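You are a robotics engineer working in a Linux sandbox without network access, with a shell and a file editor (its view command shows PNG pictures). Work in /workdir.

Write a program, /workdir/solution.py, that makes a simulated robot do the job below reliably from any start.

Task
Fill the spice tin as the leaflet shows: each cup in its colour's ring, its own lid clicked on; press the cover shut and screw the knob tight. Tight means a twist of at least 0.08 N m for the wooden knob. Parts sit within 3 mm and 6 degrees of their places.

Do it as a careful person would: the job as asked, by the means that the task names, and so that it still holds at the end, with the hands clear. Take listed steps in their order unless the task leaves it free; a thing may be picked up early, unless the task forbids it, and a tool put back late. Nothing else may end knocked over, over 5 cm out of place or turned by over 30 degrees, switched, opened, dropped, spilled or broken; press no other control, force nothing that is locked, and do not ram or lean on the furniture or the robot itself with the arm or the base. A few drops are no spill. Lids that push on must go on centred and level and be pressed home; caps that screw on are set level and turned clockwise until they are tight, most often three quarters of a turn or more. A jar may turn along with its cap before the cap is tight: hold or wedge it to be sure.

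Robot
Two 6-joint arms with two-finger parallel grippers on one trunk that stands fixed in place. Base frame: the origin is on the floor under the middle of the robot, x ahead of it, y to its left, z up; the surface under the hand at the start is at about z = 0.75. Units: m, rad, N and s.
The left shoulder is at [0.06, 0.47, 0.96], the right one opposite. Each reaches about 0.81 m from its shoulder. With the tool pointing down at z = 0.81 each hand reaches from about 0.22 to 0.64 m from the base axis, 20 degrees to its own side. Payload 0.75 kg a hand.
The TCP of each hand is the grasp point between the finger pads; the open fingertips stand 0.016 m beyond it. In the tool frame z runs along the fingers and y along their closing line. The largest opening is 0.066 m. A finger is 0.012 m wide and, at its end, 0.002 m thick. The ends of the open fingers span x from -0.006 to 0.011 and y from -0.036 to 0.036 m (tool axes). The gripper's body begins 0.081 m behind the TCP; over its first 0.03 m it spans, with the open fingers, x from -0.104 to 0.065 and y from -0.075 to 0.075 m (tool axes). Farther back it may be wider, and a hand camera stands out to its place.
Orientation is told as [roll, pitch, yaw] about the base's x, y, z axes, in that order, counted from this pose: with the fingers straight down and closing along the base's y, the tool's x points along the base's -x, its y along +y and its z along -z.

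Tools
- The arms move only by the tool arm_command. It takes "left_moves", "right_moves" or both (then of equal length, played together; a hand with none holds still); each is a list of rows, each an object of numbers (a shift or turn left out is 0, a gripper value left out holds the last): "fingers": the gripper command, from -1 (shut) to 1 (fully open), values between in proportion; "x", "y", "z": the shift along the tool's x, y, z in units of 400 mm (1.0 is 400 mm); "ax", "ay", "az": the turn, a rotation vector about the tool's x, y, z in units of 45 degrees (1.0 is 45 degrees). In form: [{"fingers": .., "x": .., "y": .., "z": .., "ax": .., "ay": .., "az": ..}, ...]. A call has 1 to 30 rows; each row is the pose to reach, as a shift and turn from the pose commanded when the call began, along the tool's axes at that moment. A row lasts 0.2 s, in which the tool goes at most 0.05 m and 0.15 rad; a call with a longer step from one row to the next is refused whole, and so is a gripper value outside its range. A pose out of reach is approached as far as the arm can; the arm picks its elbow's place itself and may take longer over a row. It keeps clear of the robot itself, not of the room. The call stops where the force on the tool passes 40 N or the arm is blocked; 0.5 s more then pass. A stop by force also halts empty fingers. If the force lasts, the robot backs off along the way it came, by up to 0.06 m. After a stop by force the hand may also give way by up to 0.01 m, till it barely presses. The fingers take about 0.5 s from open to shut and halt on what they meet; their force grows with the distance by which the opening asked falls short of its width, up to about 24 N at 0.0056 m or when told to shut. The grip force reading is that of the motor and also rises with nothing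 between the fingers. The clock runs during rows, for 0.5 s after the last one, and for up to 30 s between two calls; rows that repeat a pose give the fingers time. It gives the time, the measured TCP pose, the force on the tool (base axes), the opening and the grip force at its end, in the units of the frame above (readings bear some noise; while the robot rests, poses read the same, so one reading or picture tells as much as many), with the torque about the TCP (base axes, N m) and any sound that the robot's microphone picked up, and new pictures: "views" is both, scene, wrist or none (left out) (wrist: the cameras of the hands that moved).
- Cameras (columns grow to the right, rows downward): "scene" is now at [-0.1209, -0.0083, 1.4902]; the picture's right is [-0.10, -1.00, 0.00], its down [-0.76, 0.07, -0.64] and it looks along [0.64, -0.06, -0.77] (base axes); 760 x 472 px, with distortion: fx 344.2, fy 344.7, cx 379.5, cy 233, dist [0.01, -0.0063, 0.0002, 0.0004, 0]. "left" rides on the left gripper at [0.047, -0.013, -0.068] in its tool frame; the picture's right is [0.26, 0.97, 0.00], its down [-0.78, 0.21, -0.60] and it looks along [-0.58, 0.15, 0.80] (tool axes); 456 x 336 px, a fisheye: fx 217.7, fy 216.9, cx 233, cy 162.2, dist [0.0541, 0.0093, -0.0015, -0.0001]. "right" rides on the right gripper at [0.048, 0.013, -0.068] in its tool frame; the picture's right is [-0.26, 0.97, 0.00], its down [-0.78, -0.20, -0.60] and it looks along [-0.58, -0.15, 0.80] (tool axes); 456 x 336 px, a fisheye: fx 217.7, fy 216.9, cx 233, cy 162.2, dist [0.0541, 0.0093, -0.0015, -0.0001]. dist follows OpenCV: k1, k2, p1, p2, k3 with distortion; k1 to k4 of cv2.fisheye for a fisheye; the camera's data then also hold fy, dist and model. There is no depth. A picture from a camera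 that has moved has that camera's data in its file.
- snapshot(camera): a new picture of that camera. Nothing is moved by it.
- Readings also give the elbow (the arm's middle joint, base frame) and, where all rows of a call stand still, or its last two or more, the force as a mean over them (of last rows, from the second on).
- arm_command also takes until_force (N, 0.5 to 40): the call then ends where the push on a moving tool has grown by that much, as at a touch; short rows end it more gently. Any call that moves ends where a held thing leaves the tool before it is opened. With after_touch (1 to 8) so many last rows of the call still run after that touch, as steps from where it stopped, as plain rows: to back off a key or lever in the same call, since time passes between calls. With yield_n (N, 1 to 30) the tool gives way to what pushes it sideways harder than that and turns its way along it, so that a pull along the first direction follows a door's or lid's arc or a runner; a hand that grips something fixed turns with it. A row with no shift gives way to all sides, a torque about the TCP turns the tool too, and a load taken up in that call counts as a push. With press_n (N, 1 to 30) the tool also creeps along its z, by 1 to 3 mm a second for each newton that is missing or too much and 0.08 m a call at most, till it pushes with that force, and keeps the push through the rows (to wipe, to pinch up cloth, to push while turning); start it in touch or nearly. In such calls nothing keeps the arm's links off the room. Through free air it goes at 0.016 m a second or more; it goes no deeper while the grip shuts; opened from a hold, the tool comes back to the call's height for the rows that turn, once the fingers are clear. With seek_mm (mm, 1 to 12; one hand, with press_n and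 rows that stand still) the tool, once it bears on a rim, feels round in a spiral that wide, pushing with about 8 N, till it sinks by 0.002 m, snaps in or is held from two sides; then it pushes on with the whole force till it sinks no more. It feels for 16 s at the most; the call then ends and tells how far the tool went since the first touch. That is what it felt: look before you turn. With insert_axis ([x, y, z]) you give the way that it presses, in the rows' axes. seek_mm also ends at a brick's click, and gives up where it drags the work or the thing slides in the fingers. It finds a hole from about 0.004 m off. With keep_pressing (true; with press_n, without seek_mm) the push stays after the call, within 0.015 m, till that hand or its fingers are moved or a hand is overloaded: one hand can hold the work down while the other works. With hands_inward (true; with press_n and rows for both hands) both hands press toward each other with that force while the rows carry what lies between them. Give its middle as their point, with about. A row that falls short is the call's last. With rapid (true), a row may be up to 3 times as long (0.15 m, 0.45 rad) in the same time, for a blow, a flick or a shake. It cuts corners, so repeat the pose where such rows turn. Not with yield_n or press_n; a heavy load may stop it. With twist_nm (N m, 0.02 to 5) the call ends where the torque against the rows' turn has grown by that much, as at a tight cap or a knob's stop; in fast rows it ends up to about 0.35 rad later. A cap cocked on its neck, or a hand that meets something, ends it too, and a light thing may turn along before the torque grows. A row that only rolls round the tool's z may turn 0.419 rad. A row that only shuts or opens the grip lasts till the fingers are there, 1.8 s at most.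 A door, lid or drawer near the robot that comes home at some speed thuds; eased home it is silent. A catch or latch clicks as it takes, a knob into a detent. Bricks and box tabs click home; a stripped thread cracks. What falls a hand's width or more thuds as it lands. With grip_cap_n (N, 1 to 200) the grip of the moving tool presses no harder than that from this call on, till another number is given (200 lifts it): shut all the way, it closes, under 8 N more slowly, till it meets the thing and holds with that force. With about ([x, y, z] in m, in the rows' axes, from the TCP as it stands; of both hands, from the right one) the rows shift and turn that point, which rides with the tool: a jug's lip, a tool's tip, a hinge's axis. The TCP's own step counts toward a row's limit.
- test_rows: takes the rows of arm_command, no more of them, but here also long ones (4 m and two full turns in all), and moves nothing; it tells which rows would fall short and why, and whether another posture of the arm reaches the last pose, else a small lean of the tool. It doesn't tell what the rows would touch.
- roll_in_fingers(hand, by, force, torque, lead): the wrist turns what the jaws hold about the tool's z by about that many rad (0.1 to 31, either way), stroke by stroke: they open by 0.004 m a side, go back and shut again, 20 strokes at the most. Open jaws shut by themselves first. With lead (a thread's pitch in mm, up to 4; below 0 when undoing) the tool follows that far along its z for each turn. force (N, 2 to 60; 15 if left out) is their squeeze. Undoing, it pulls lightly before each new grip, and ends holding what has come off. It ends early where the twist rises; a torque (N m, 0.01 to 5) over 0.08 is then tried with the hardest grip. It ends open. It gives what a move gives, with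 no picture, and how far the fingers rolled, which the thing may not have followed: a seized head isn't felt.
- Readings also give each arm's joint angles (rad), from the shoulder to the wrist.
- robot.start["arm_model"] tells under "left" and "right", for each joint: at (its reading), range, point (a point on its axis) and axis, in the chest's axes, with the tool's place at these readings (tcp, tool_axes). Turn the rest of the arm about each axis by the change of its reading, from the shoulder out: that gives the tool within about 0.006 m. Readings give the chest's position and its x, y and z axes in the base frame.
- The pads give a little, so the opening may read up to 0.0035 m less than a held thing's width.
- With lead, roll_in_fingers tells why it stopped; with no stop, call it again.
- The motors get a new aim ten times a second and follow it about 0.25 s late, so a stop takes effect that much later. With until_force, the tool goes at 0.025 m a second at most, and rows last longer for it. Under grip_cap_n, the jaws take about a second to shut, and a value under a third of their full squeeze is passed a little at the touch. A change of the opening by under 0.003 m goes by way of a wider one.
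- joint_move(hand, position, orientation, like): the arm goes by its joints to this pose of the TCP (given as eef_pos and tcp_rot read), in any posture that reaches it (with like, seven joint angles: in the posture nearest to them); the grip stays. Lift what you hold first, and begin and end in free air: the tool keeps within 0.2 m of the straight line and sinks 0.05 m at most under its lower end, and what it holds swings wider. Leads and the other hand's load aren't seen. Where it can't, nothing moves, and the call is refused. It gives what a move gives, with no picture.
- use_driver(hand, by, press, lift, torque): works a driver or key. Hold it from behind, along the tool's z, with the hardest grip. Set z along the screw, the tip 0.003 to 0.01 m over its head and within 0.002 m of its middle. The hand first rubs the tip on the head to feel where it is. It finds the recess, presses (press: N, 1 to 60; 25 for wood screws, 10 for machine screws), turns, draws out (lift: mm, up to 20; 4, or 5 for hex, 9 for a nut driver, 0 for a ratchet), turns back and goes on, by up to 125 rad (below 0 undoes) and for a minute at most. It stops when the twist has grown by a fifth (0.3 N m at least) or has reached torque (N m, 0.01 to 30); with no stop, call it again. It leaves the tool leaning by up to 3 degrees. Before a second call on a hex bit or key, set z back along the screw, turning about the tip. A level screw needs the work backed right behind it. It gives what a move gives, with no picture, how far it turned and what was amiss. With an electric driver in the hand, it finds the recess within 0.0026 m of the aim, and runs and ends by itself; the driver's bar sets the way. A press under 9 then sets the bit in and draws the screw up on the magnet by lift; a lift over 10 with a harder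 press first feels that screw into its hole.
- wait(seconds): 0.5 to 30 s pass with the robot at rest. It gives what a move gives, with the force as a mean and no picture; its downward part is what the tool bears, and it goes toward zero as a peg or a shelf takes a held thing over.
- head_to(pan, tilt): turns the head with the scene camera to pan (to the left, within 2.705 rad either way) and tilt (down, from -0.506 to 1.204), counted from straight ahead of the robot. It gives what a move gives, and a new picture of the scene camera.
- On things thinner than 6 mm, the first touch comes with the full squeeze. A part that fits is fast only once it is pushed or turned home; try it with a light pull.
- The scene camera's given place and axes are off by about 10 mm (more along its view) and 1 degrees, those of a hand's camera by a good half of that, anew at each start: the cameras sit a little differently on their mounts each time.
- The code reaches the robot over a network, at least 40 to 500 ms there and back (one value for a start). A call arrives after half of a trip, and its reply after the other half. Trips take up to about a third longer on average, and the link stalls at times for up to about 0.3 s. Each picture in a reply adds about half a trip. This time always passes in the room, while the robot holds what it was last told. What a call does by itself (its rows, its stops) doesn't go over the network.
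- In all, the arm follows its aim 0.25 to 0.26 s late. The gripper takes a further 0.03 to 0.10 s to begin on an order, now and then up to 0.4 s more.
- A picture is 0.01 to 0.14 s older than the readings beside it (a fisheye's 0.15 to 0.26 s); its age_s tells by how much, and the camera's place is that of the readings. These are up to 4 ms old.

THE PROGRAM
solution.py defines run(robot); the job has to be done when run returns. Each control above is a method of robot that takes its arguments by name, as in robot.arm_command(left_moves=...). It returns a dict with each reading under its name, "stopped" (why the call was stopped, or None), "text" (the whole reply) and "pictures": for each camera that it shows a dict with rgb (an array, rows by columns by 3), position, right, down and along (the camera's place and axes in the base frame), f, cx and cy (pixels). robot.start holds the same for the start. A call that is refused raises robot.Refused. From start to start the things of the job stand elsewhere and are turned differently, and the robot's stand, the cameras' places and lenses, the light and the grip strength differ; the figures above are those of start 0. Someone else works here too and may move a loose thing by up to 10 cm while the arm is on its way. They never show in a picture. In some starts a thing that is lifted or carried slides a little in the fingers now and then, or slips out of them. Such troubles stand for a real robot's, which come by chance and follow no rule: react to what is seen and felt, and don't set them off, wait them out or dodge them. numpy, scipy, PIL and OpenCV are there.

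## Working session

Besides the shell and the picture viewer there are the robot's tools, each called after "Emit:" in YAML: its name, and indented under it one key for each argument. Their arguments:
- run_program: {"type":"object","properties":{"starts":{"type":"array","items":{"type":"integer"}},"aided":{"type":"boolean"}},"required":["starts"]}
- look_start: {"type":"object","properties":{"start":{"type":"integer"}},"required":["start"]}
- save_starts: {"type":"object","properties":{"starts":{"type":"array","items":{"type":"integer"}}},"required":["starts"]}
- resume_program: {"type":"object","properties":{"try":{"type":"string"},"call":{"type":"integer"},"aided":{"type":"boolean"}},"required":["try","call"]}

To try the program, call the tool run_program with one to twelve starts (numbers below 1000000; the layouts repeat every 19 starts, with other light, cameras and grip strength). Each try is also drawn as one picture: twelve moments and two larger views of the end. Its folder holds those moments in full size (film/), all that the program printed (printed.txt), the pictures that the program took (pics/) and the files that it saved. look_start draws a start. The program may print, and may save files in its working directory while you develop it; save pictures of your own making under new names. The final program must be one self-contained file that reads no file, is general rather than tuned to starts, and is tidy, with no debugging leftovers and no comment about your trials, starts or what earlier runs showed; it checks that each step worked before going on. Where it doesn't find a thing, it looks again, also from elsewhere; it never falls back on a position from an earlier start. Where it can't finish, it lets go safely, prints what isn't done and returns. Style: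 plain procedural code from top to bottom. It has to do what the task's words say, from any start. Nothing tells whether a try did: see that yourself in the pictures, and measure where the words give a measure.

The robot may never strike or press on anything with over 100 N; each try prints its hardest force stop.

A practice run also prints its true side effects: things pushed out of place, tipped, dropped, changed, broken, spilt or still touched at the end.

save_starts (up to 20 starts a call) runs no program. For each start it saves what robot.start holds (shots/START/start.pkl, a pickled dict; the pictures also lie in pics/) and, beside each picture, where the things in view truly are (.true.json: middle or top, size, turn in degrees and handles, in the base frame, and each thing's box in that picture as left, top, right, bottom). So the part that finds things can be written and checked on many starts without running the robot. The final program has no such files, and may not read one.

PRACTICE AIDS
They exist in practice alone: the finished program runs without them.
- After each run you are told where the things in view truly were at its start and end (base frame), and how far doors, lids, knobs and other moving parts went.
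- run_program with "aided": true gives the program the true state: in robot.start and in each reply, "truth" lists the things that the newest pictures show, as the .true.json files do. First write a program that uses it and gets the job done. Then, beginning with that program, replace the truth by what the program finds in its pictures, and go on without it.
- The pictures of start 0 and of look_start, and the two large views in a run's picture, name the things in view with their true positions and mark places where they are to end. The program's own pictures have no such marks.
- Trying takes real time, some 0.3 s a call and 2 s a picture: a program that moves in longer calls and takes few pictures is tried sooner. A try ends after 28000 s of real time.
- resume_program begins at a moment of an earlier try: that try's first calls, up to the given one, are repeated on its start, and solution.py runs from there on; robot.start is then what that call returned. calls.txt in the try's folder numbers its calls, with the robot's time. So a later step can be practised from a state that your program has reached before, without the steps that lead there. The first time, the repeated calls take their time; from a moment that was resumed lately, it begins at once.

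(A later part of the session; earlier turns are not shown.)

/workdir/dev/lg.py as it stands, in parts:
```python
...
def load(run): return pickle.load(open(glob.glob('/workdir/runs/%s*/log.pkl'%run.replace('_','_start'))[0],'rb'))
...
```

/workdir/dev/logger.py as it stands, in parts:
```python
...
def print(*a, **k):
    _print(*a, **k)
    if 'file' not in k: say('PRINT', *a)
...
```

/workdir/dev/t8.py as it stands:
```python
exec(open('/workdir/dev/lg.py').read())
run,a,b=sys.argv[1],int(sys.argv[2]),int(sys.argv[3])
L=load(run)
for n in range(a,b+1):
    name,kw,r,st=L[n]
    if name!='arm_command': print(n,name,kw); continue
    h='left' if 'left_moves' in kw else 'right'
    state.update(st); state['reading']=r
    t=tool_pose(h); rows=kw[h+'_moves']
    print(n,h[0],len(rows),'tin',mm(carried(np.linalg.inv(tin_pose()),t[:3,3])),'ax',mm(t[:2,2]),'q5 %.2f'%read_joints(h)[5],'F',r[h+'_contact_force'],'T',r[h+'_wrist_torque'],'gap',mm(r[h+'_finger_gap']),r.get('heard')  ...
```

```bash
cd /workdir && cat dev/logger.py dev/full.py dev/ed.py dev/ev.sh dev/lg.py dev/osh.py; ls dev runs; ls runs/030* | head -30
```

```text
# ---- development only
import pickle, copy, zlib
np.set_printoptions(precision=4, suppress=True, linewidth=170)
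LOG = []
def say(*a): print('[%d %.0f]' % (len(LOG) - 1, state['reading']['clock']), *a, file=open('say.txt', 'a'))
def mm(x): return (np.asarray(x) * 1000).round(1)
def snap(): return copy.deepcopy({k: v for k, v in state.items() if k not in ('robot', 'reading')})
class Logged:
    def __init__(self, robot): self.r = robot; self.start = robot.start; self.Refused = robot.Refused; LOG.append(('start', {}, robot.start, None))
    def __getattr__(self, name):
        def call(**kw):
            before = snap()
            reply = getattr(self.r, name)(**kw)
            LOG.append((name, kw, reply, before))
            extra = [l for l in reply['text'].split('\n') if l and not l.startswith(('clock', 'left_', 'right_', 'chest', 'head pan', 'left joints', 'right joints', 'truth', 'stops so far'))]
            if name != 'snapshot' and (extra or reply.get('stopped')): say('   !', name, reply.get('stopped'), ' | '.join(extra)[:400])
            return reply
        return call
def dump(): pickle.dump(LOG + [('end', {}, {}, snap())], open('log.pkl', 'wb'))
def truth(name):
    words = name.split()
    for e in LOG[::-1]:
        for t in e[2].get('truth', []) or []:
            if t['name'].split()[0] == words[0] and t['name'].split()[-1] == words[-1]: return t

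def traced(name, after=None, before=None):
    f = globals()[name]
    def g(*a, **k):
        if before: before(*a, **k)
        r = f(*a, **k)
        if after: after(r, *a, **k)
        return r
    globals()[name] = g
def nm(part): return '-'.join(part)
traced('calibrate_on_tin', lambda r, v, *a, **k: say('    tin', v['hand'], r, '%.2f' % state['fit'][0], state['fit'][1], mm(state['fit'][2]), 'at', mm(tin_pose()[:3, 3])))
traced('travel', lambda r, h, goal, *a, **k: say('   travel', h, goal[:3, 3].round(3), 'room', mm(state['room']), 'err', mm(change_between(goal, tool_pose(h)))))
def shot(view, part, frame, in_hand=False):
    rows = shape_of(part, in_hand)(carried(np.linalg.inv(frame), view['frame'][:3, 3]))
    im = cv2.resize((255 * (view['image'] / 255) ** 0.8).astype(np.uint8), None, fx=2, fy=2, interpolation=cv2.INTER_CUBIC)
    for u in project(view, carried(frame, rows[:, :3])):
        x, y = ((u + .5) * 2 - .5).round().astype(int)
        if 0 <= x < im.shape[1] - 1 and 0 <= y < im.shape[0] - 1: im[y:y + 2, x:x + 2] = (255, 0, 255)
    im = im[::-1, ::-1].copy(); cv2.putText(im, '%d %s' % (len(LOG) - 1, ' '.join(part)), (10, 30), 0, 1, (255, 255, 0), 2)
    cv2.imwrite('o%04d.jpg' % (len(LOG) - 1), im[:, :, ::-1])
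def rel(part, seen):
    if seen is None: return ('unseen',)
    r = np.linalg.inv(seat_of(part) if part[1] != 'lid' or (part[0], 'cup') in state['placed'] else tin_pose()) @ seen
    return 'seat', mm(r[:3, 3]), 'tilt', mm(r[:2, 2])
def _loc(r, view, part, expected, *a, **k):
    share, count, seen, col = state['fit']; shot(view, part, seen); t = truth(' '.join(part)); seen = seen if r is None else r
    say('  locate', nm(part), r is not None, '%.2f' % share, count, 'col %.2f' % col, 'moved', mm(seen[:3, 3] - expected[:3, 3]), 'tilt', mm(seen[:2, 2]),
        *(('vs truth', mm(carried(seen, SIZE[part[1]][1] / 2 * UP) - t['centre']), t.get('tilt')) if t else ()))
traced('locate', _loc)
def _inh(r, view, part, held, settled):
    share, count, seen, stayed, near = state['fit']; shot(view, part, seen if r is None else r, True)
    tool = view['frame'] @ np.linalg.inv(mount_pose(view['hand']))
    say('   in hand', nm(part), 'NONE' if r is None else 'KEPT' if r is not seen else 'NEW', '%.2f/%.2f' % (share, stayed), count, 'slid', mm(change_between(held, np.linalg.inv(tool) @ seen)), *(() if settled else ('near', mm(change_between(held, np.linalg.inv(tool) @ near)))), 'gap', mm(view['gap']))
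traced('see_in_hand', _inh)
traced('see_held', lambda r, hand, **k: say('   held', *rel(state['holding'][hand], r)))
def rd(hand):
    r = state['reading']; return 'tool', mm(tool_pose(hand)[:3, 3]), 'F', r.get(hand + '_mean force', r[hand + '_contact_force']), 'T', r[hand + '_wrist_torque'], 'gap', mm(r[hand + '_finger_gap'])
traced('plan_leg', lambda r, part: say(' PLAN', nm(part), r and {k: (round(float(v), 2) if isinstance(v, float) else v[:3, 3].round(3) if k == 'stopover' and v is not None else v) for k, v in r.items()}))
traced('advance', before=lambda part: say('ADVANCE', nm(part)))
traced('grasp', lambda r, hand, part, grip: say('  grasped', nm(part), *rd(hand)))
traced('hover', lambda r, hand: say('  hover', nm(state['holding'][hand]), mm(miss_of(hand, r))))
traced('feel_round', lambda r, hand, target, radius: say('  FEEL', nm(state['holding'][hand]), 'entry', mm(state['entry']), 'then', mm(miss_of(hand, target) + (ENTRY[state['holding'][hand][1]] - 0.0045) * UP), state['snapped'], *rd(hand)))
traced('lower_into_seat', lambda r, hand: say('  lowered', nm(state['holding'][hand]), 'entry', mm(state['entry']), 'snapped', state['snapped'], *rd(hand)))
traced('press_home', lambda r, hand, part: say('  PRESSED', nm(part), state['snapped']))
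traced('set_down', lambda r, hand, *a: say('  set down', *rd(hand)))
def _seated(r, hand, part):
    share, count, seen, col = state['fit']; shot(LASTVIEW[0], part, seen); say(' SEATED' if r else ' NOT SEATED', nm(part), '%.2f' % share, count, 'col %.2f' % col, *rel(part, seen), 'snapped', state['snapped'])
traced('see_seated', _seated)
LASTVIEW = [None]
traced('look', lambda r, hand: LASTVIEW.__setitem__(0, r))
traced('start_thread', lambda r, hand: say('  thread started', *rd(hand)))
traced('knob_height', lambda r, hand, h: say('  knob height', mm(r), 'counted', mm(h), *rd(hand)))
traced('is_tight', lambda r, hand: say('  TIGHT?', r, *rd(hand)))
traced('slide_tin', lambda r, shift: say(' SLID TIN', mm(shift), mm(state['mat'][:3, 3])))
def _spot(r, views, parts, *a, **k):
    say(' MAP', ' | '.join('%s %.2f %s' % (nm(p), state['scores'][p].max(), mm(r[p][:2, 3] - tin_pose()[:2, 3]).round() if p in r else None) for p in parts)); state.pop('scores', None)
traced('spot_things', _spot)
_print = print
def print(*a, **k):
    _print(*a, **k)
    if 'file' not in k: say('PRINT', *a)
def resume(robot, run, call):
    L = pickle.load(open('/workdir/runs/%s/log.pkl' % run, 'rb'))
    state.update(L[call + 1][3]); state['reading'] = [e[2] for e in L[:call + 1] if 'left_eef_pos' in e[2]][-1]
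    state['robot'] = Logged(robot); LOG[:] = L[:call + 1]
job = run
_pip = put_in_place
def put_in_place(part):
    if part[1] == 'lid' and (part[0], 'cup') not in state['placed']: return
    try: _pip(part)
    except Setback as e: say('SKIPPED', nm(part), e)
def run(robot):
    try:
        job(Logged(robot))
    except Exception:
        import traceback; say('CRASH', traceback.format_exc()); raise
    finally:
        dump()
def sub(path, old, new, count=1):
    p='/workdir/src/'+path if not path.startswith('/') else path
    s=open(p).read()
    assert s.count(old)>=1, ('missing', old)
    assert count!=1 or s.count(old)==1, ('many', old)
    open(p,'w').write(s.replace(old,new))
def redef(path, name, new):
    import re
    p='/workdir/src/'+path; s=open(p).read()
    m=re.search(r'^def %s\(.*?(?=^def |^# ----|\Z)'%name, s, re.S|re.M)
    assert m, name
    tail='' if m.end()==len(s) else '\n\n'
    open(p,'w').write(s[:m.start()]+(new.strip('\n')+'\n'+tail if new else '')+s[m.end():])
#!/bin/bash
# usage: ev.sh 030_57 from to [grep -v pattern]
f=$(ls -d runs/${1/_/_start})/say.txt
awk -v a=$2 -v b=$3 '{n=substr($1,2)+0} n>=a && n<=b' $f | grep -v "${4:-    tin\|ADVANCE}" | sed "s/'//g; s/take_//g; s/ stopover: None//; s/  */ /g; s/\[ /[/g; s/stops so far.*//" | uniq -f2 | cut -c1-${5:-170}
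exec(open('/workdir/dev/core.py').read())
def load(run): return pickle.load(open(glob.glob('/workdir/runs/%s*/log.pkl'%run.replace('_','_start'))[0],'rb'))
def at(L,n):
    """restore the state before call n (a snapshot) and give its view"""
    import copy
    state.update(copy.deepcopy(L[n][3])); state['reading']=[e[2] for e in L[:n] if 'left_eef_pos' in e[2]][-1]
    h=L[n][1]['camera']
    if h=='scene': p=L[n][2]['pictures'][h]; return make_view(p,given_frame(p))
    q=read_joints(h); v=make_view(L[n][2]['pictures'][h],camera_pose(h,q),h,q,state['reading'][h+'_finger_gap']); v['white']=state['white'].get(h); return v
def gam(v,g=.6): return dict(v,image=255*(v['image']/255)**g)
def mm(x): return (np.asarray(x)*1000).round(1)
import sys,glob,cv2; sys.path.insert(0,'/workdir/dev')
from view import sheet
ims=[]
for a in sys.argv[1:]:
    if '_' in a: d=glob.glob('/workdir/runs/%s'%a.replace('_','_start'))[0]
    else: ims.append(cv2.imread('%s/o%04d.jpg'%(d,int(a)))[:,:,::-1])
sheet(ims,2 if len(ims)<5 else 3,0.7 if len(ims)<5 else 0.5)
dev:
ba1.pkl
ba1.py
ba2.py
base.py
build.sh
cal0.pkl
cal0.py
cam.py
col.py
col2.py
core.py
d1.py
d2.py
d3.py
e1.py
e10.py
e11.py
e12.py
e13.py
e14.py
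e15.py
e2.py
e3.py
e4.py
e5.py
e6.py
e7.py
e8.py
e9.py
ed.py
ev.sh
fing.py
fing2.py
fit.py
fr.py
fr2.py
fr3.py
fu.py
fu2.py
fu3.py
fu4.py
full.py
g1.py
geo.py
k1.py
kin.py
lag.py
lag2.py
lay.pkl
lay.py
lg.py
lib0.py
logger.py
m1.py
m2.py
m3.py
m4.py
osh.py
pg.py
pg2.py
pg3.py
pl.py
rim.py
sp1.py
sp2.py
sp3.py
src_v1
src_v2
src_v3
sv.py
t1.py
t2.py
t3.py
t4.py
t5.py
t6.py
t7.py
t8.py
t9.py
v1.py
view.py
vp.py

runs:
002_start0
003_start0
004_start0
005_start0
005_start1
005_start2
006_start0
007_start0
007_start1
007_start10
007_start11
007_start2
007_start3
007_start4
007_start5
007_start6
007_start7
007_start8
007_start9
008_start12
008_start13
008_start14
008_start15
008_start16
008_start17
008_start18
009_start12
009_start15
009_start6
010_start22
010_start24
010_start31
010_start33
010_start34
011_start0
012_start1
013_start1
014_start1
015_start1
016_start1
017_start1
018_start1
019_start1
020_start1
021_start1
022_start1
023_start1
024_start1
025_start1
026_start1
027_start1
028_start39
028_start40
028_start41
028_start53
029_start39
029_start41
030_start57
030_start59
030_start60
030_start61
030_start63
030_start64
030_start65
030_start66
030_start68
030_start69
030_start72
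030_start74
runs/030_start57:
calls.txt
film
film.png
log.pkl
o0034.jpg
o0041.jpg
o0043.jpg
o0053.jpg
o0061.jpg
o0064.jpg
o0066.jpg
o0068.jpg
o0077.jpg
o0080.jpg
o0087.jpg
o0089.jpg
o0091.jpg
o0102.jpg
o0104.jpg
o0113.jpg
o0115.jpg
o0117.jpg
o0125.jpg
o0127.jpg
o0129.jpg
o0135.jpg
o0139.jpg
o0141.jpg
o0147.jpg
```

```bash
cd /workdir && dev/ev.sh 030_72 25 140 "    tin\|ADVANCE" 200 | head -90
```

```text
[25 60] travel left [0.563 0.08 0.897] room 67.3 err [0.2 -0.2 0.8 3.2 -6.2 1.6]
[27 64] travel left [0.53 0.199 0.929] room 74.3 err [0.1 -1. -0.8 -1.5 5.2 -2.4]
[29 68] travel left [0.339 0.207 0.929] room 127.8 err [-0. -0.5 0.7 4.5 1.1 2.2]
[31 71] travel left [0.333 0.071 0.929] room 114.1 err [-1.2 0.7 -0.2 -1.2 0.7 5.8]
[32 71] MAP brass-pestle 0.54 [122. 166.] | brass-spoon 0.50 [120. 350.] | black-cup 0.21 [90. 443.] | yellow-cup 0.41 [46. 151.] | brown-cup 0.26 [-67. 437.] | red-cup 0.35 [-118. 174.] | green-cup 0
[32 71] PLAN brass-pestle {cost: 3.79, hand: left, lean: 0.7, cost: 0.71, yaw: -0.39, leave_yaw: -0.39, stopover: array([0.36 , -0.091, 0.754])}
[33 95] travel left [0.627 0.056 0.865] room 36.5 err [0.5 -1.1 2. -1.3 3.8 2. ]
[34 95] locate brass-pestle True 0.82 60 col 0.83 moved [3.4 4.9 0. ] tilt [-0. -0.] vs truth [15.2 -1.8 -4.1] 0
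[37 99] grasped brass-pestle tool [629.4 60.4 815. ] F [-2.68, 1.7, 2.16] T [-0.09, -0.08, -0.1] gap 11.3
[39 101] in hand brass-pestle NEW 0.78/0.18 56 slid [-3.7 1. -3.1 32.2 -13.7 -26.2] near [-0.8 1.5 -0.5 -23.7 1.2 8.8] gap 11.1
[39 101] held seat [165.2 99.7 73.6] tilt [12.6 38.3]
[40 105] travel left [0.353 -0.092 0.889] room 21.0 err [-2.4 -0.7 0.8 -0.1 1. -3.4]
[41 105] in hand brass-pestle KEPT 0.58/0.62 42 slid [-0.1 0.3 0.2 1.3 0.3 -1.2] gap 11.1
[41 105] held seat [-110.7 -54.1 74.2] tilt [1.9 -0.6]
[48 116] set down tool [353.4 -93.5 859. ] F [0.1, -0.2, -4.6] T [-0.07, -0.01, -0.01] gap 28.1
[48 116] PLAN brass-pestle {cost: 1.03, hand: right, lean: 0.4, cost: 0.33, yaw: 0.0, leave_yaw: 2.09,}
[49 122] travel left [0.32 0.47 1. ] room 29.1 err [-3.3 -0.9 -0.5 -2.1 -4.3 0.4]
[50 127] travel right [0.36 -0.094 0.867] room 37.3 err [-0.8 1.2 -0.2 1. 0.6 8. ]
[51 127] locate brass-pestle True 0.89 66 col 0.52 moved [7. 2.1 -0.4] tilt [0. -0.] vs truth [19.2 0.4 -4.6] 0
[55 132] grasped brass-pestle tool [366.8 -92. 815.8] F [-0.13, -0.26, 2.22] T [-0.11, 0.05, 0.02] gap 10.3
[57 134] in hand brass-pestle KEPT 1.00/0.94 46 slid [-1.1 0.7 1. -5.2 -1.4 1.9] near [-0.9 0.9 0.3 -11. -4. 1.6] gap 10.3
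[57 134] held seat [-97.4 -53. 71.7] tilt [-0.8 -8.6]
[59 142] travel right [0.47 -0.042 0.894] room 12.0 err [-0.5 -0.1 2.8 -5.4 -3.5 0.7]
[60 142] in hand brass-pestle NEW 1.00/0.72 45 slid [0.7 0.3 -1.9 8.1 6.4 -4.9] gap 10.0
[60 142] held seat [6.4 -5.4 76.9] tilt [-12.9 6.4]
[62 144] in hand brass-pestle KEPT 0.87/0.87 39 slid [0.1 0.1 -0.4 -2.8 0.2 1.2] gap 10.0
[62 144] held seat [2.1 0.4 26.6] tilt [-12. -3.1]
[66 149] hover brass-pestle [1. 1.5 24.7]
[68 155] FEEL brass-pestle entry [1.9 1.5 24.7] then [-0.1 -0.5 7.1] False tool [463.9 -36.6 826. ] F [2.0, 1.9, 2.5] T [0.11, 0.03, 0.1] gap 10.3
[69 156] lowered brass-pestle entry [1.9 1.5 24.7] snapped False tool [464.2 -36.8 819. ] F [0.4, -0.9, 14.3] T [-0.17, 0.11, -0.02] gap 10.3
[73 160] SEATED brass-pestle 0.82 61 col 0.26 seat [-0.8 -0.1 0.1] tilt [1. -0.2] snapped False
[73 160] PLAN brass-spoon {cost: 4.25, hand: left, lean: 0.5, cost: 0.72, yaw: 0.0, leave_yaw: -3.14, stopover: array([0.362, 0.139, 0.753])}
[74 166] travel right [0.32 -0.47 1. ] room 22.4 err [-1.5 1.7 -0.2 4.9 7. 4.6]
[75 171] travel left [0.63 0.241 0.864] room 30.6 err [-2.1 2.1 0.4 6.6 6. 6.7]
[76 171] locate brass-spoon True 0.67 22 col 0.65 moved [1.5 -1.5 -0.7] tilt [0. -0.] vs truth [11.6 -4.1 -4.3] 0
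[82 178] grasped brass-spoon tool [630.1 238.3 813.5] F [13.12, -3.87, -0.68] T [0.0, 0.21, 0.03] gap 3.2
[84 180] in hand brass-spoon KEPT 0.70/0.56 23 slid [-1. 3.3 -1.5 -32.1 -1.7 20.4] near [-1.2 3.5 -0.2 -59.9 -3.5 16.4] gap 3.2
[84 180] held seat [-417.3 171.7 72.2] tilt [-6. -57.6]
[85 184] travel left [0.364 0.142 0.891] room 35.8 err [0.8 -0. 0.6 -0.7 -4.7 1. ]
[86 184] in hand brass-spoon KEPT 0.73/0.62 24 slid [0.4 -0.1 -0.8 14.1 -1.2 -9.5] gap 3.2
[86 184] held seat [-322.2 -98.3 74.4] tilt [0.1 -4.4]
[91 191] set down tool [364. 144.1 859.7] F [0.2, 0.8, -3.7] T [-0.09, -0.09, -0.02] gap 17.3
[91 191] PLAN brass-spoon {cost: 1.62, hand: right, lean: 0.6, cost: 0.53, yaw: -3.14, leave_yaw: 0.0,}
[92 197] travel left [0.32 0.47 1. ] room 33.8 err [0.2 -0.8 -0.8 -12.3 -0.3 -4.9]
[93 202] travel right [0.361 0.136 0.863] room 35.7 err [1.4 0.7 3. 2.5 -2. -2.7]
[94 202] locate brass-spoon True 0.62 20 col 0.66 moved [9.3 15.7 -0.3] tilt [0. -0.] vs truth [18. 9.5 -4.6] 0
[94 202] PLAN brass-spoon {cost: 1.78, hand: right, lean: 0.6, cost: 0.69, yaw: -3.14, leave_yaw: 0.0,}
[95 205] travel right [0.37 0.151 0.863] room 35.7 err [2.3 2.2 4.9 10. -8.7 2.6]
[96 205] locate brass-spoon True 0.70 23 col 0.63 moved [-1. -1.7 0. ] tilt [0. -0.] vs truth [17.1 7.7 -4.6] 0
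[100 210] grasped brass-spoon tool [368.3 149.3 812.7] F [-5.38, -11.37, 2.17] T [0.06, -0.13, 0.04] gap 2.2
[102 211] in hand brass-spoon KEPT 0.85/0.82 29 slid [-1.8 -1.2 0.5 28.6 2. -15.3] near [-1.6 -1. 0. 23.1 -4. -6.3] gap 2.2
[102 211] held seat [-336.9 -89.3 71.6] tilt [-11.5 -20.6]
[103 218] travel right [0.461 -0.177 0.89 ] room 12.0 err [2.5 2. 3.1 3.9 -3.4 5.2]
[104 218] in hand brass-spoon KEPT 0.88/0.79 30 slid [0. 0.1 0.8 5.9 1.8 -7.1] gap 1.9
[104 218] held seat [-17.5 -0.3 75.9] tilt [4.5 -0.1]
[106 220] in hand brass-spoon KEPT 0.71/0.68 24 slid [0.2 0. 0.5 0.7 -0. -1.4] gap 1.9
[106 220] held seat [-0.2 -0.4 21.9] tilt [-1.8 7.2]
[106 220] hover brass-spoon [-0.4 0.2 21.9]
[108 226] FEEL brass-spoon entry [-0.7 0.1 14.1] then [0.2 0.6 13.9] False tool [464.7 -191.8 829.9] F [-2.3, -2.2, 6.0] T [-0.04, 0.08, 0.07] gap 1.9
[109 228] PRINT brass spoon: it slipped out of the fingers
[110 234] travel right [0.32 -0.47 1. ] room -5.7 err [-2.8 -2. -10.6 -0.4 7.2 -7.6]
[112 240] travel left [0.415 -0.03 0.915] room 78.9 err [2.5 1.7 -1.2 6.2 1.5 2.1]
[114 243] travel left [0.563 0.079 0.895] room 80.0 err [2.7 0.4 -0.6 -0.3 -2.6 1.6]
[116 248] travel left [0.53 0.198 0.927] room 83.5 err [2.3 -2.3 -3.8 -9.1 -3.9 1.5]
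[118 251] travel left [0.339 0.207 0.927] room 128.0 err [0.2 -0.1 0.9 7.6 1.2 2.9]
[120 254] travel left [0.333 0.072 0.927] room 113.9 err [-0.6 1.4 -0.3 2.7 1.4 3.9]
[122 259] travel left [0.32 0.47 1. ] room 112.0 err [0.5 -0.4 0. -6.6 -1.8 2.8]
[123 259] ! arm_command None heard: thud, thud, thud
[123 263] travel right [0.403 -0.196 0.918] room 83.7 err [0.7 -3.5 -4.6 -6.4 10.6 -7.2]
[125 267] travel right [0.576 -0.245 0.903] room 67.7 err [-1.7 -1.2 -3.5 -5.6 5. -6.7]
[127 271] travel right [0.536 -0.412 0.932] room 67.7 err [1. 1. -2.3 3.8 4.4 4.6]
[129 274] travel right [0.348 -0.42 0.932] room 99.1 err [0.9 -0.7 -0.2 0. -0.5 6.3]
[131 277] travel right [0.333 -0.276 0.931] room 97.5 err [1. -0. 0.1 -2.1 -1.8 -6.2]
[132 277] MAP brass-spoon 0.23 [-49. -431.]
[132 277] PLAN brass-spoon {cost: 1.56, hand: right, lean: 0.6, cost: 0.5, yaw: 0.0, leave_yaw: 0.0,}
[133 284] travel right [0.411 -0.612 0.853] room 35.7 err [1.8 2.6 -0. 6. -6.9 -1.2]
[134 284] locate brass-spoon False 0.09 3 col 0.03 moved [4.4 16.4 -0. ] tilt [-0. 0.] vs truth [184. -418.4 768.2] 90
[134 284] MAP brass-spoon 0.00 None
[134 284] PRINT brass spoon: it is not where it was
[135 290] travel right [0.32 -0.47 1. ] room 74.3 err [0.6 -0.2 -0.3 -0.4 -1.5 5.4]
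[137 296] travel left [0.366 -0.065 0.892] room 57.4 err [1.4 1.8 0.4 5. -3.6 0.2]
[139 299] travel left [0.563 0.078 0.893] room 59.9 err [1.6 0.7 1. -0.9 -3.8 -0.4]
```

```bash
cd /workdir && python - <<'E'
import pickle
lay=pickle.load(open('dev/lay.pkl','rb'))
print(type(lay)); k=list(lay)[0] if isinstance(lay,dict) else 0
print(lay[k] if not isinstance(lay[k],dict) else {a:b for a,b in list(lay[k].items())[:4]})
E
cat dev/view.py | head -40; cat dev/core.py; cat dev/pg3.py | head -40
```

```text
<class 'dict'>
(array([[ 1.   ,  0.   ,  0.   ,  0.45 ],
       [ 0.   ,  1.   ,  0.   , -0.06 ],
       [ 0.   ,  0.   ,  1.   ,  0.779],
       [ 0.   ,  0.   ,  0.   ,  1.   ]]), {('brass', 'spoon'): array([[ 6.123234e-17,  1.000000e+00,  0.000000e+00,  5.700000e-01],
       [-1.000000e+00,  6.123234e-17,  0.000000e+00,  2.900000e-01],
       [ 0.000000e+00,  0.000000e+00,  1.000000e+00,  7.575000e-01],
       [ 0.000000e+00,  0.000000e+00,  0.000000e+00,  1.000000e+00]]), ('brass', 'pestle'): array([[1.   , 0.   , 0.   , 0.57 ],
       [0.   , 1.   , 0.   , 0.11 ],
       [0.   , 0.   , 1.   , 0.758],
       [0.   , 0.   , 0.   , 1.   ]]), ('black', 'cup'): array([[1.   , 0.   , 0.   , 0.46 ],
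       [0.   , 1.   , 0.   , 0.182],
       [0.   , 0.   , 1.   , 0.758],
       [0.   , 0.   , 0.   , 1.   ]]), ('yellow', 'cup'): array([[1.   , 0.   , 0.   , 0.49 ],
       [0.   , 1.   , 0.   , 0.11 ],
       [0.   , 0.   , 1.   , 0.758],
       [0.   , 0.   , 0.   , 1.   ]]), ('brown', 'cup'): array([[1.   , 0.   , 0.   , 0.604],
       [0.   , 1.   , 0.   , 0.342],
       [0.   , 0.   , 1.   , 0.758],
       [0.   , 0.   , 0.   , 1.   ]]), ('red', 'cup'): array([[1.   , 0.   , 0.   , 0.33 ],
       [0.   , 1.   , 0.   , 0.11 ],
       [0.   , 0.   , 1.   , 0.758],
       [0.   , 0.   , 0.   , 1.   ]]), ('green', 'cup'): array([[1.   , 0.   , 0.   , 0.462],
       [0.   , 1.   , 0.   , 0.377],
       [0.   , 0.   , 1.   , 0.755],
       [0.   , 0.   , 0.   , 1.   ]]), ('blue', 'cup'): array([[1.   , 0.   , 0.   , 0.49 ],
       [0.   , 1.   , 0.   , 0.29 ],
       [0.   , 0.   , 1.   , 0.758],
       [0.   , 0.   , 0.   , 1.   ]]), ('orange', 'cup'): array([[1.   , 0.   , 0.   , 0.41 ],
       [0.   , 1.   , 0.   , 0.11 ],
       [0.   , 0.   , 1.   , 0.758],
       [0.   , 0.   , 0.   , 1.   ]]), ('black', 'lid'): array([[1.   , 0.   , 0.   , 0.57 ],
       [0.   , 1.   , 0.   , 0.2  ],
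       [0.   , 0.   , 1.   , 0.758],
       [0.   , 0.   , 0.   , 1.   ]]), ('yellow', 'lid'): array([[ 1.   ,  0.   ,  0.   ,  0.325],
       [ 0.   ,  1.   ,  0.   , -0.49 ],
       [ 0.   ,  0.   ,  1.   ,  0.756],
       [ 0.   ,  0.   ,  0.   ,  1.   ]]), ('brown', 'lid'): array([[1.   , 0.   , 0.   , 0.33 ],
       [0.   , 1.   , 0.   , 0.2  ],
       [0.   , 0.   , 1.   , 0.758],
       [0.   , 0.   , 0.   , 1.   ]]), ('red', 'lid'): array([[ 1.   ,  0.   ,  0.   ,  0.33 ],
       [ 0.   ,  1.   ,  0.   , -0.36 ],
       [ 0.   ,  0.   ,  1.   ,  0.758],
       [ 0.   ,  0.   ,  0.   ,  1.   ]]), ('green', 'lid'): array([[ 1.   ,  0.   ,  0.   ,  0.304],
       [ 0.   ,  1.   ,  0.   , -0.283],
       [ 0.   ,  0.   ,  1.   ,  0.758],
       [ 0.   ,  0.   ,  0.   ,  1.   ]]), ('blue', 'lid'): array([[1.   , 0.   , 0.   , 0.314],
       [0.   , 1.   , 0.   , 0.325],
       [0.   , 0.   , 1.   , 0.758],
       [0.   , 0.   , 0.   , 1.   ]]), ('orange', 'lid'): array([[ 1.   ,  0.   ,  0.   ,  0.451],
       [ 0.   ,  1.   ,  0.   , -0.211],
       [ 0.   ,  0.   ,  1.   ,  0.758],
       [ 0.   ,  0.   ,  0.   ,  1.   ]]), ('wooden', 'knob'): array([[ 1.   ,  0.   ,  0.   ,  0.53 ],
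       [ 0.   ,  1.   ,  0.   , -0.203],
       [ 0.   ,  0.   ,  1.   ,  0.758],
       [ 0.   ,  0.   ,  0.   ,  1.   ]]), ('steel', 'cover'): array([[ 1.   ,  0.   ,  0.   ,  0.539],
       [ 0.   ,  1.   ,  0.   , -0.428],
       [ 0.   ,  0.   ,  1.   ,  0.758],
       [ 0.   ,  0.   ,  0.   ,  1.   ]])})
import cv2, numpy as np
def sheet(ims, cols=2, z=2.0, out='pics/a.png', rot=False):
    ims=[cv2.rotate(i,cv2.ROTATE_180) if rot else i for i in ims]
    H=max(i.shape[0] for i in ims); W=max(i.shape[1] for i in ims)
    ims=[cv2.copyMakeBorder(i,0,H-i.shape[0],0,W-i.shape[1],cv2.BORDER_CONSTANT) for i in ims]
    while len(ims)%cols: ims.append(ims[0]*0)
    im=np.vstack([np.hstack(ims[i:i+cols]) for i in range(0,len(ims),cols)])
    if z!=1: im=cv2.resize(im,None,fx=z,fy=z,interpolation=cv2.INTER_CUBIC if z>1 else cv2.INTER_AREA)
    cv2.imwrite('/workdir/'+out,np.ascontiguousarray(im[:,:,::-1]))
import sys, glob, pickle, json; sys.path.insert(0,'/workdir/dev')
for _f in sorted(glob.glob('/workdir/src/*.py')): exec(compile(open(_f).read(),_f,'exec'))
from view import sheet
np.set_printoptions(precision=4, suppress=True, linewidth=170)
def overlay(view, items, z=2, crop=None):
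    im=cv2.resize(view['image'].astype(np.uint8),None,fx=z,fy=z,interpolation=cv2.INTER_CUBIC)
    for pts,col in items:
        for u in project(view,pts): 
            x,y=((u+.5)*z-.5).round().astype(int)
            if 0<=x<im.shape[1]-1 and 0<=y<im.shape[0]-1: im[y:y+2,x:x+2]=col
    if crop is not None:
        c=((project(view,np.array(crop[0],float))+.5)*z).astype(int); r=crop[1]
        im=cv2.copyMakeBorder(im,r,r,r,r,cv2.BORDER_CONSTANT); c=np.clip(c,0,np.array(im.shape[1::-1])-2*r); im=im[c[1]:c[1]+2*r,c[0]:c[0]+2*r]
    return im
exec(open('/workdir/dev/core.py').read())
LAY=pickle.load(open('dev/lay.pkl','rb'))
st=pickle.load(open('runs/010_start22/views.pkl','rb'))[0]; state['mount']=st['mount']; state['mat']=np.eye(4)
def show(name,H): print(name,' '.join('%s%.1f:%.1f'%(k[0][0],k[1],v[0]) for k,v in sorted(H.items()) if v[0]<6))
for i in map(int,sys.argv[1:]):
    tin,loose=LAY[i]; state['calib']=np.r_[np.zeros(24),tin[:3,3],0]; state['loose']=dict(loose); state['placed']={}
    for p in (SPOON,PESTLE): state['loose'][p[1],'sleeve']=loose[p]
    del state['loose'][PESTLE]
    show('take',holds(SPOON,where(SPOON),0.014)); show('seat',holds(SPOON,tin_pose()@seat_in_tin(SPOON),0.006))
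    def best(frames):
        B={}
        for f in frames:
            for k,v in holds(SPOON,f,0.010).items():
                if v[0]<B.get(k,(np.inf,))[0]: B[k]=v
        return B
    yaws=[pose(axes=about('z',y)) for y in np.radians(np.arange(-90,90,15))]
    show('sleeve',best([pose(loose[PESTLE][:3,3])@y for y in yaws]))
    for h in (0,0.006): show('hole+%.3f'%h,best([raised(tin_pose()@seat_in_tin(PESTLE),h)@y for y in yaws]))
    for pl in free_places(SPOON,4): show('mat %s'%pl.round(2),best([pose(pl)@y for y in yaws]))
```

```bash
cd /workdir && python dev/t8.py 030_72 97 112 | cut -c1-200; python dev/osh.py 030_72 96 102 104 106; python - <<'E'
exec(open('/workdir/dev/lg.py').read())
L=load('030_72')
for n in range(98,125):
    r=L[n][2]
    t=[x for x in r.get('truth',[]) or [] if 'spoon' in x['name']]
    print(n,L[n][0],r.get('right_finger_gap'),r.get('right_grasp_force'),[(x['centre'],x.get('tilt'),x.get('turn')) for x in t])
E
```

```text
97 r 3 tin [-134.2  260.8   67.1] ax [274.1 506.7] q5 0.06 F [0.6, 1.3, 1.9] T [-0.1, 0.05, 0.02] gap 17.0  
98 r 4 tin [-134.8  258.9   42.3] ax [273.5 496.8] q5 0.06 F [-0.1, -0.1, 3.1] T [-0.12, -0.03, 0.03] gap 17.0  
99 r 2 tin [-135.5  258.4   38.7] ax [273.3 492.3] q5 0.08 F [-5.2, -9.1, 2.5] T [-0.02, 0.07, 0.06] gap 17.0  
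100 r 2 tin [-136.   258.5   38.9] ax [270.3 492.1] q5 0.07 F [-5.4, -12.3, 1.8] T [0.06, -0.13, 0.04] gap 2.2  
101 r 5 tin [-135.7  258.4  113.4] ax [271.8 489.4] q5 0.07 F [0.8, 2.7, -4.9] T [0.12, 0.04, -0.1] gap 2.2  
102 snapshot {'camera': 'right'}
103 r 29 tin [-40.3 -65.4 119.3] ax [  24.2 -556.6] q5 2.34 F [-3.7, -3.4, 1.2] T [0.03, -0.07, 0.14] gap 1.9  
104 snapshot {'camera': 'right'}
105 r 5 tin [-42.  -67.3  64.7] ax [  18.8 -561.2] q5 2.39 F [0.4, 0.4, 2.2] T [-0.09, 0.08, 0.06] gap 1.9  
106 snapshot {'camera': 'right'}
107 r 5 tin [-43.3 -67.3  56.6] ax [  24.6 -563.3] q5 2.41 F [1.2, 1.9, 4.8] T [0.01, 0.14, 0.01] gap 1.9  
108 r 17 tin [-42.7 -67.1  56.4] ax [  29.1 -557.6] q5 2.41 F [-2.3, -2.2, 6.0] T [-0.04, 0.08, 0.07] gap 1.9  
109 r 5 tin [-41.5 -67.   51.8] ax [  32.3 -557.6] q5 2.42 F [-8.6, -6.8, 15.2] T [0.18, 0.05, 0.16] gap 0.0  
110 r 30 tin [-185.7 -349.7  215.9] ax [-7.2 -0.3] q5 0.00 F [4.6, 1.3, 1.0] T [-0.02, 0.08, -0.11] gap 0.0  
111 snapshot {'camera': 'scene'}
112 l 22 tin [-92.2  95.2 140.4] ax [ 176.8 -229.7] q5 -0.03 F [-8.6, 12.4, -1.8] T [0.12, 0.04, -0.05] gap 65.9  
98 arm_command 0.017 0.0 [([0.354, 0.146, 0.786], 0, None)]
99 arm_command 0.017 0.2 [([0.354, 0.146, 0.786], 0, None)]
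100 arm_command 0.0022 23.9 [([0.354, 0.146, 0.786], 2, None)]
101 arm_command 0.0022 23.7 [([0.354, 0.146, 0.861], 3, None)]
102 snapshot None None [([0.354, 0.146, 0.861], 3, None)]
103 arm_command 0.0019 24.0 [([0.458, -0.162, 0.868], 1, None)]
104 snapshot None None [([0.458, -0.162, 0.868], 1, None)]
105 arm_command 0.0019 24.0 [([0.458, -0.18, 0.814], 2, None)]
106 snapshot None None [([0.458, -0.18, 0.814], 2, None)]
107 arm_command 0.0019 24.3 [([0.457, -0.18, 0.806], 2, None)]
108 arm_command 0.0019 23.7 [([0.457, -0.18, 0.806], 1, None)]
109 arm_command 0.0 24.3 [([0.458, -0.177, 0.806], 4, None)]
110 arm_command 0.0 24.0 [([0.295, -0.467, 0.978], 35, None)]
111 snapshot None None [([0.295, -0.467, 0.978], 35, None)]
112 arm_command 0.0 23.8 [([0.294, -0.468, 0.978], 35, None)]
113 snapshot None None [([0.294, -0.468, 0.978], 35, None)]
114 arm_command 0.0 23.6 [([0.294, -0.468, 0.978], 35, None)]
115 snapshot None None [([0.294, -0.468, 0.978], 35, None)]
116 arm_command 0.0 23.8 [([0.294, -0.468, 0.978], 35, None)]
117 snapshot None None [([0.294, -0.468, 0.978], 35, None)]
118 arm_command 0.0 23.6 [([0.294, -0.468, 0.978], 35, None)]
119 snapshot None None [([0.294, -0.468, 0.978], 35, None)]
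120 arm_command 0.0 23.6 [([0.294, -0.468, 0.978], 35, None)]
121 snapshot None None [([0.294, -0.468, 0.978], 35, None)]
122 arm_command 0.0 23.8 [([0.294, -0.468, 0.978], 35, None)]
123 arm_command 0.0659 0.1 [([0.231, -0.182, 0.003], 90, None)]
124 snapshot None None [([0.231, -0.182, 0.003], 90, None)]
```

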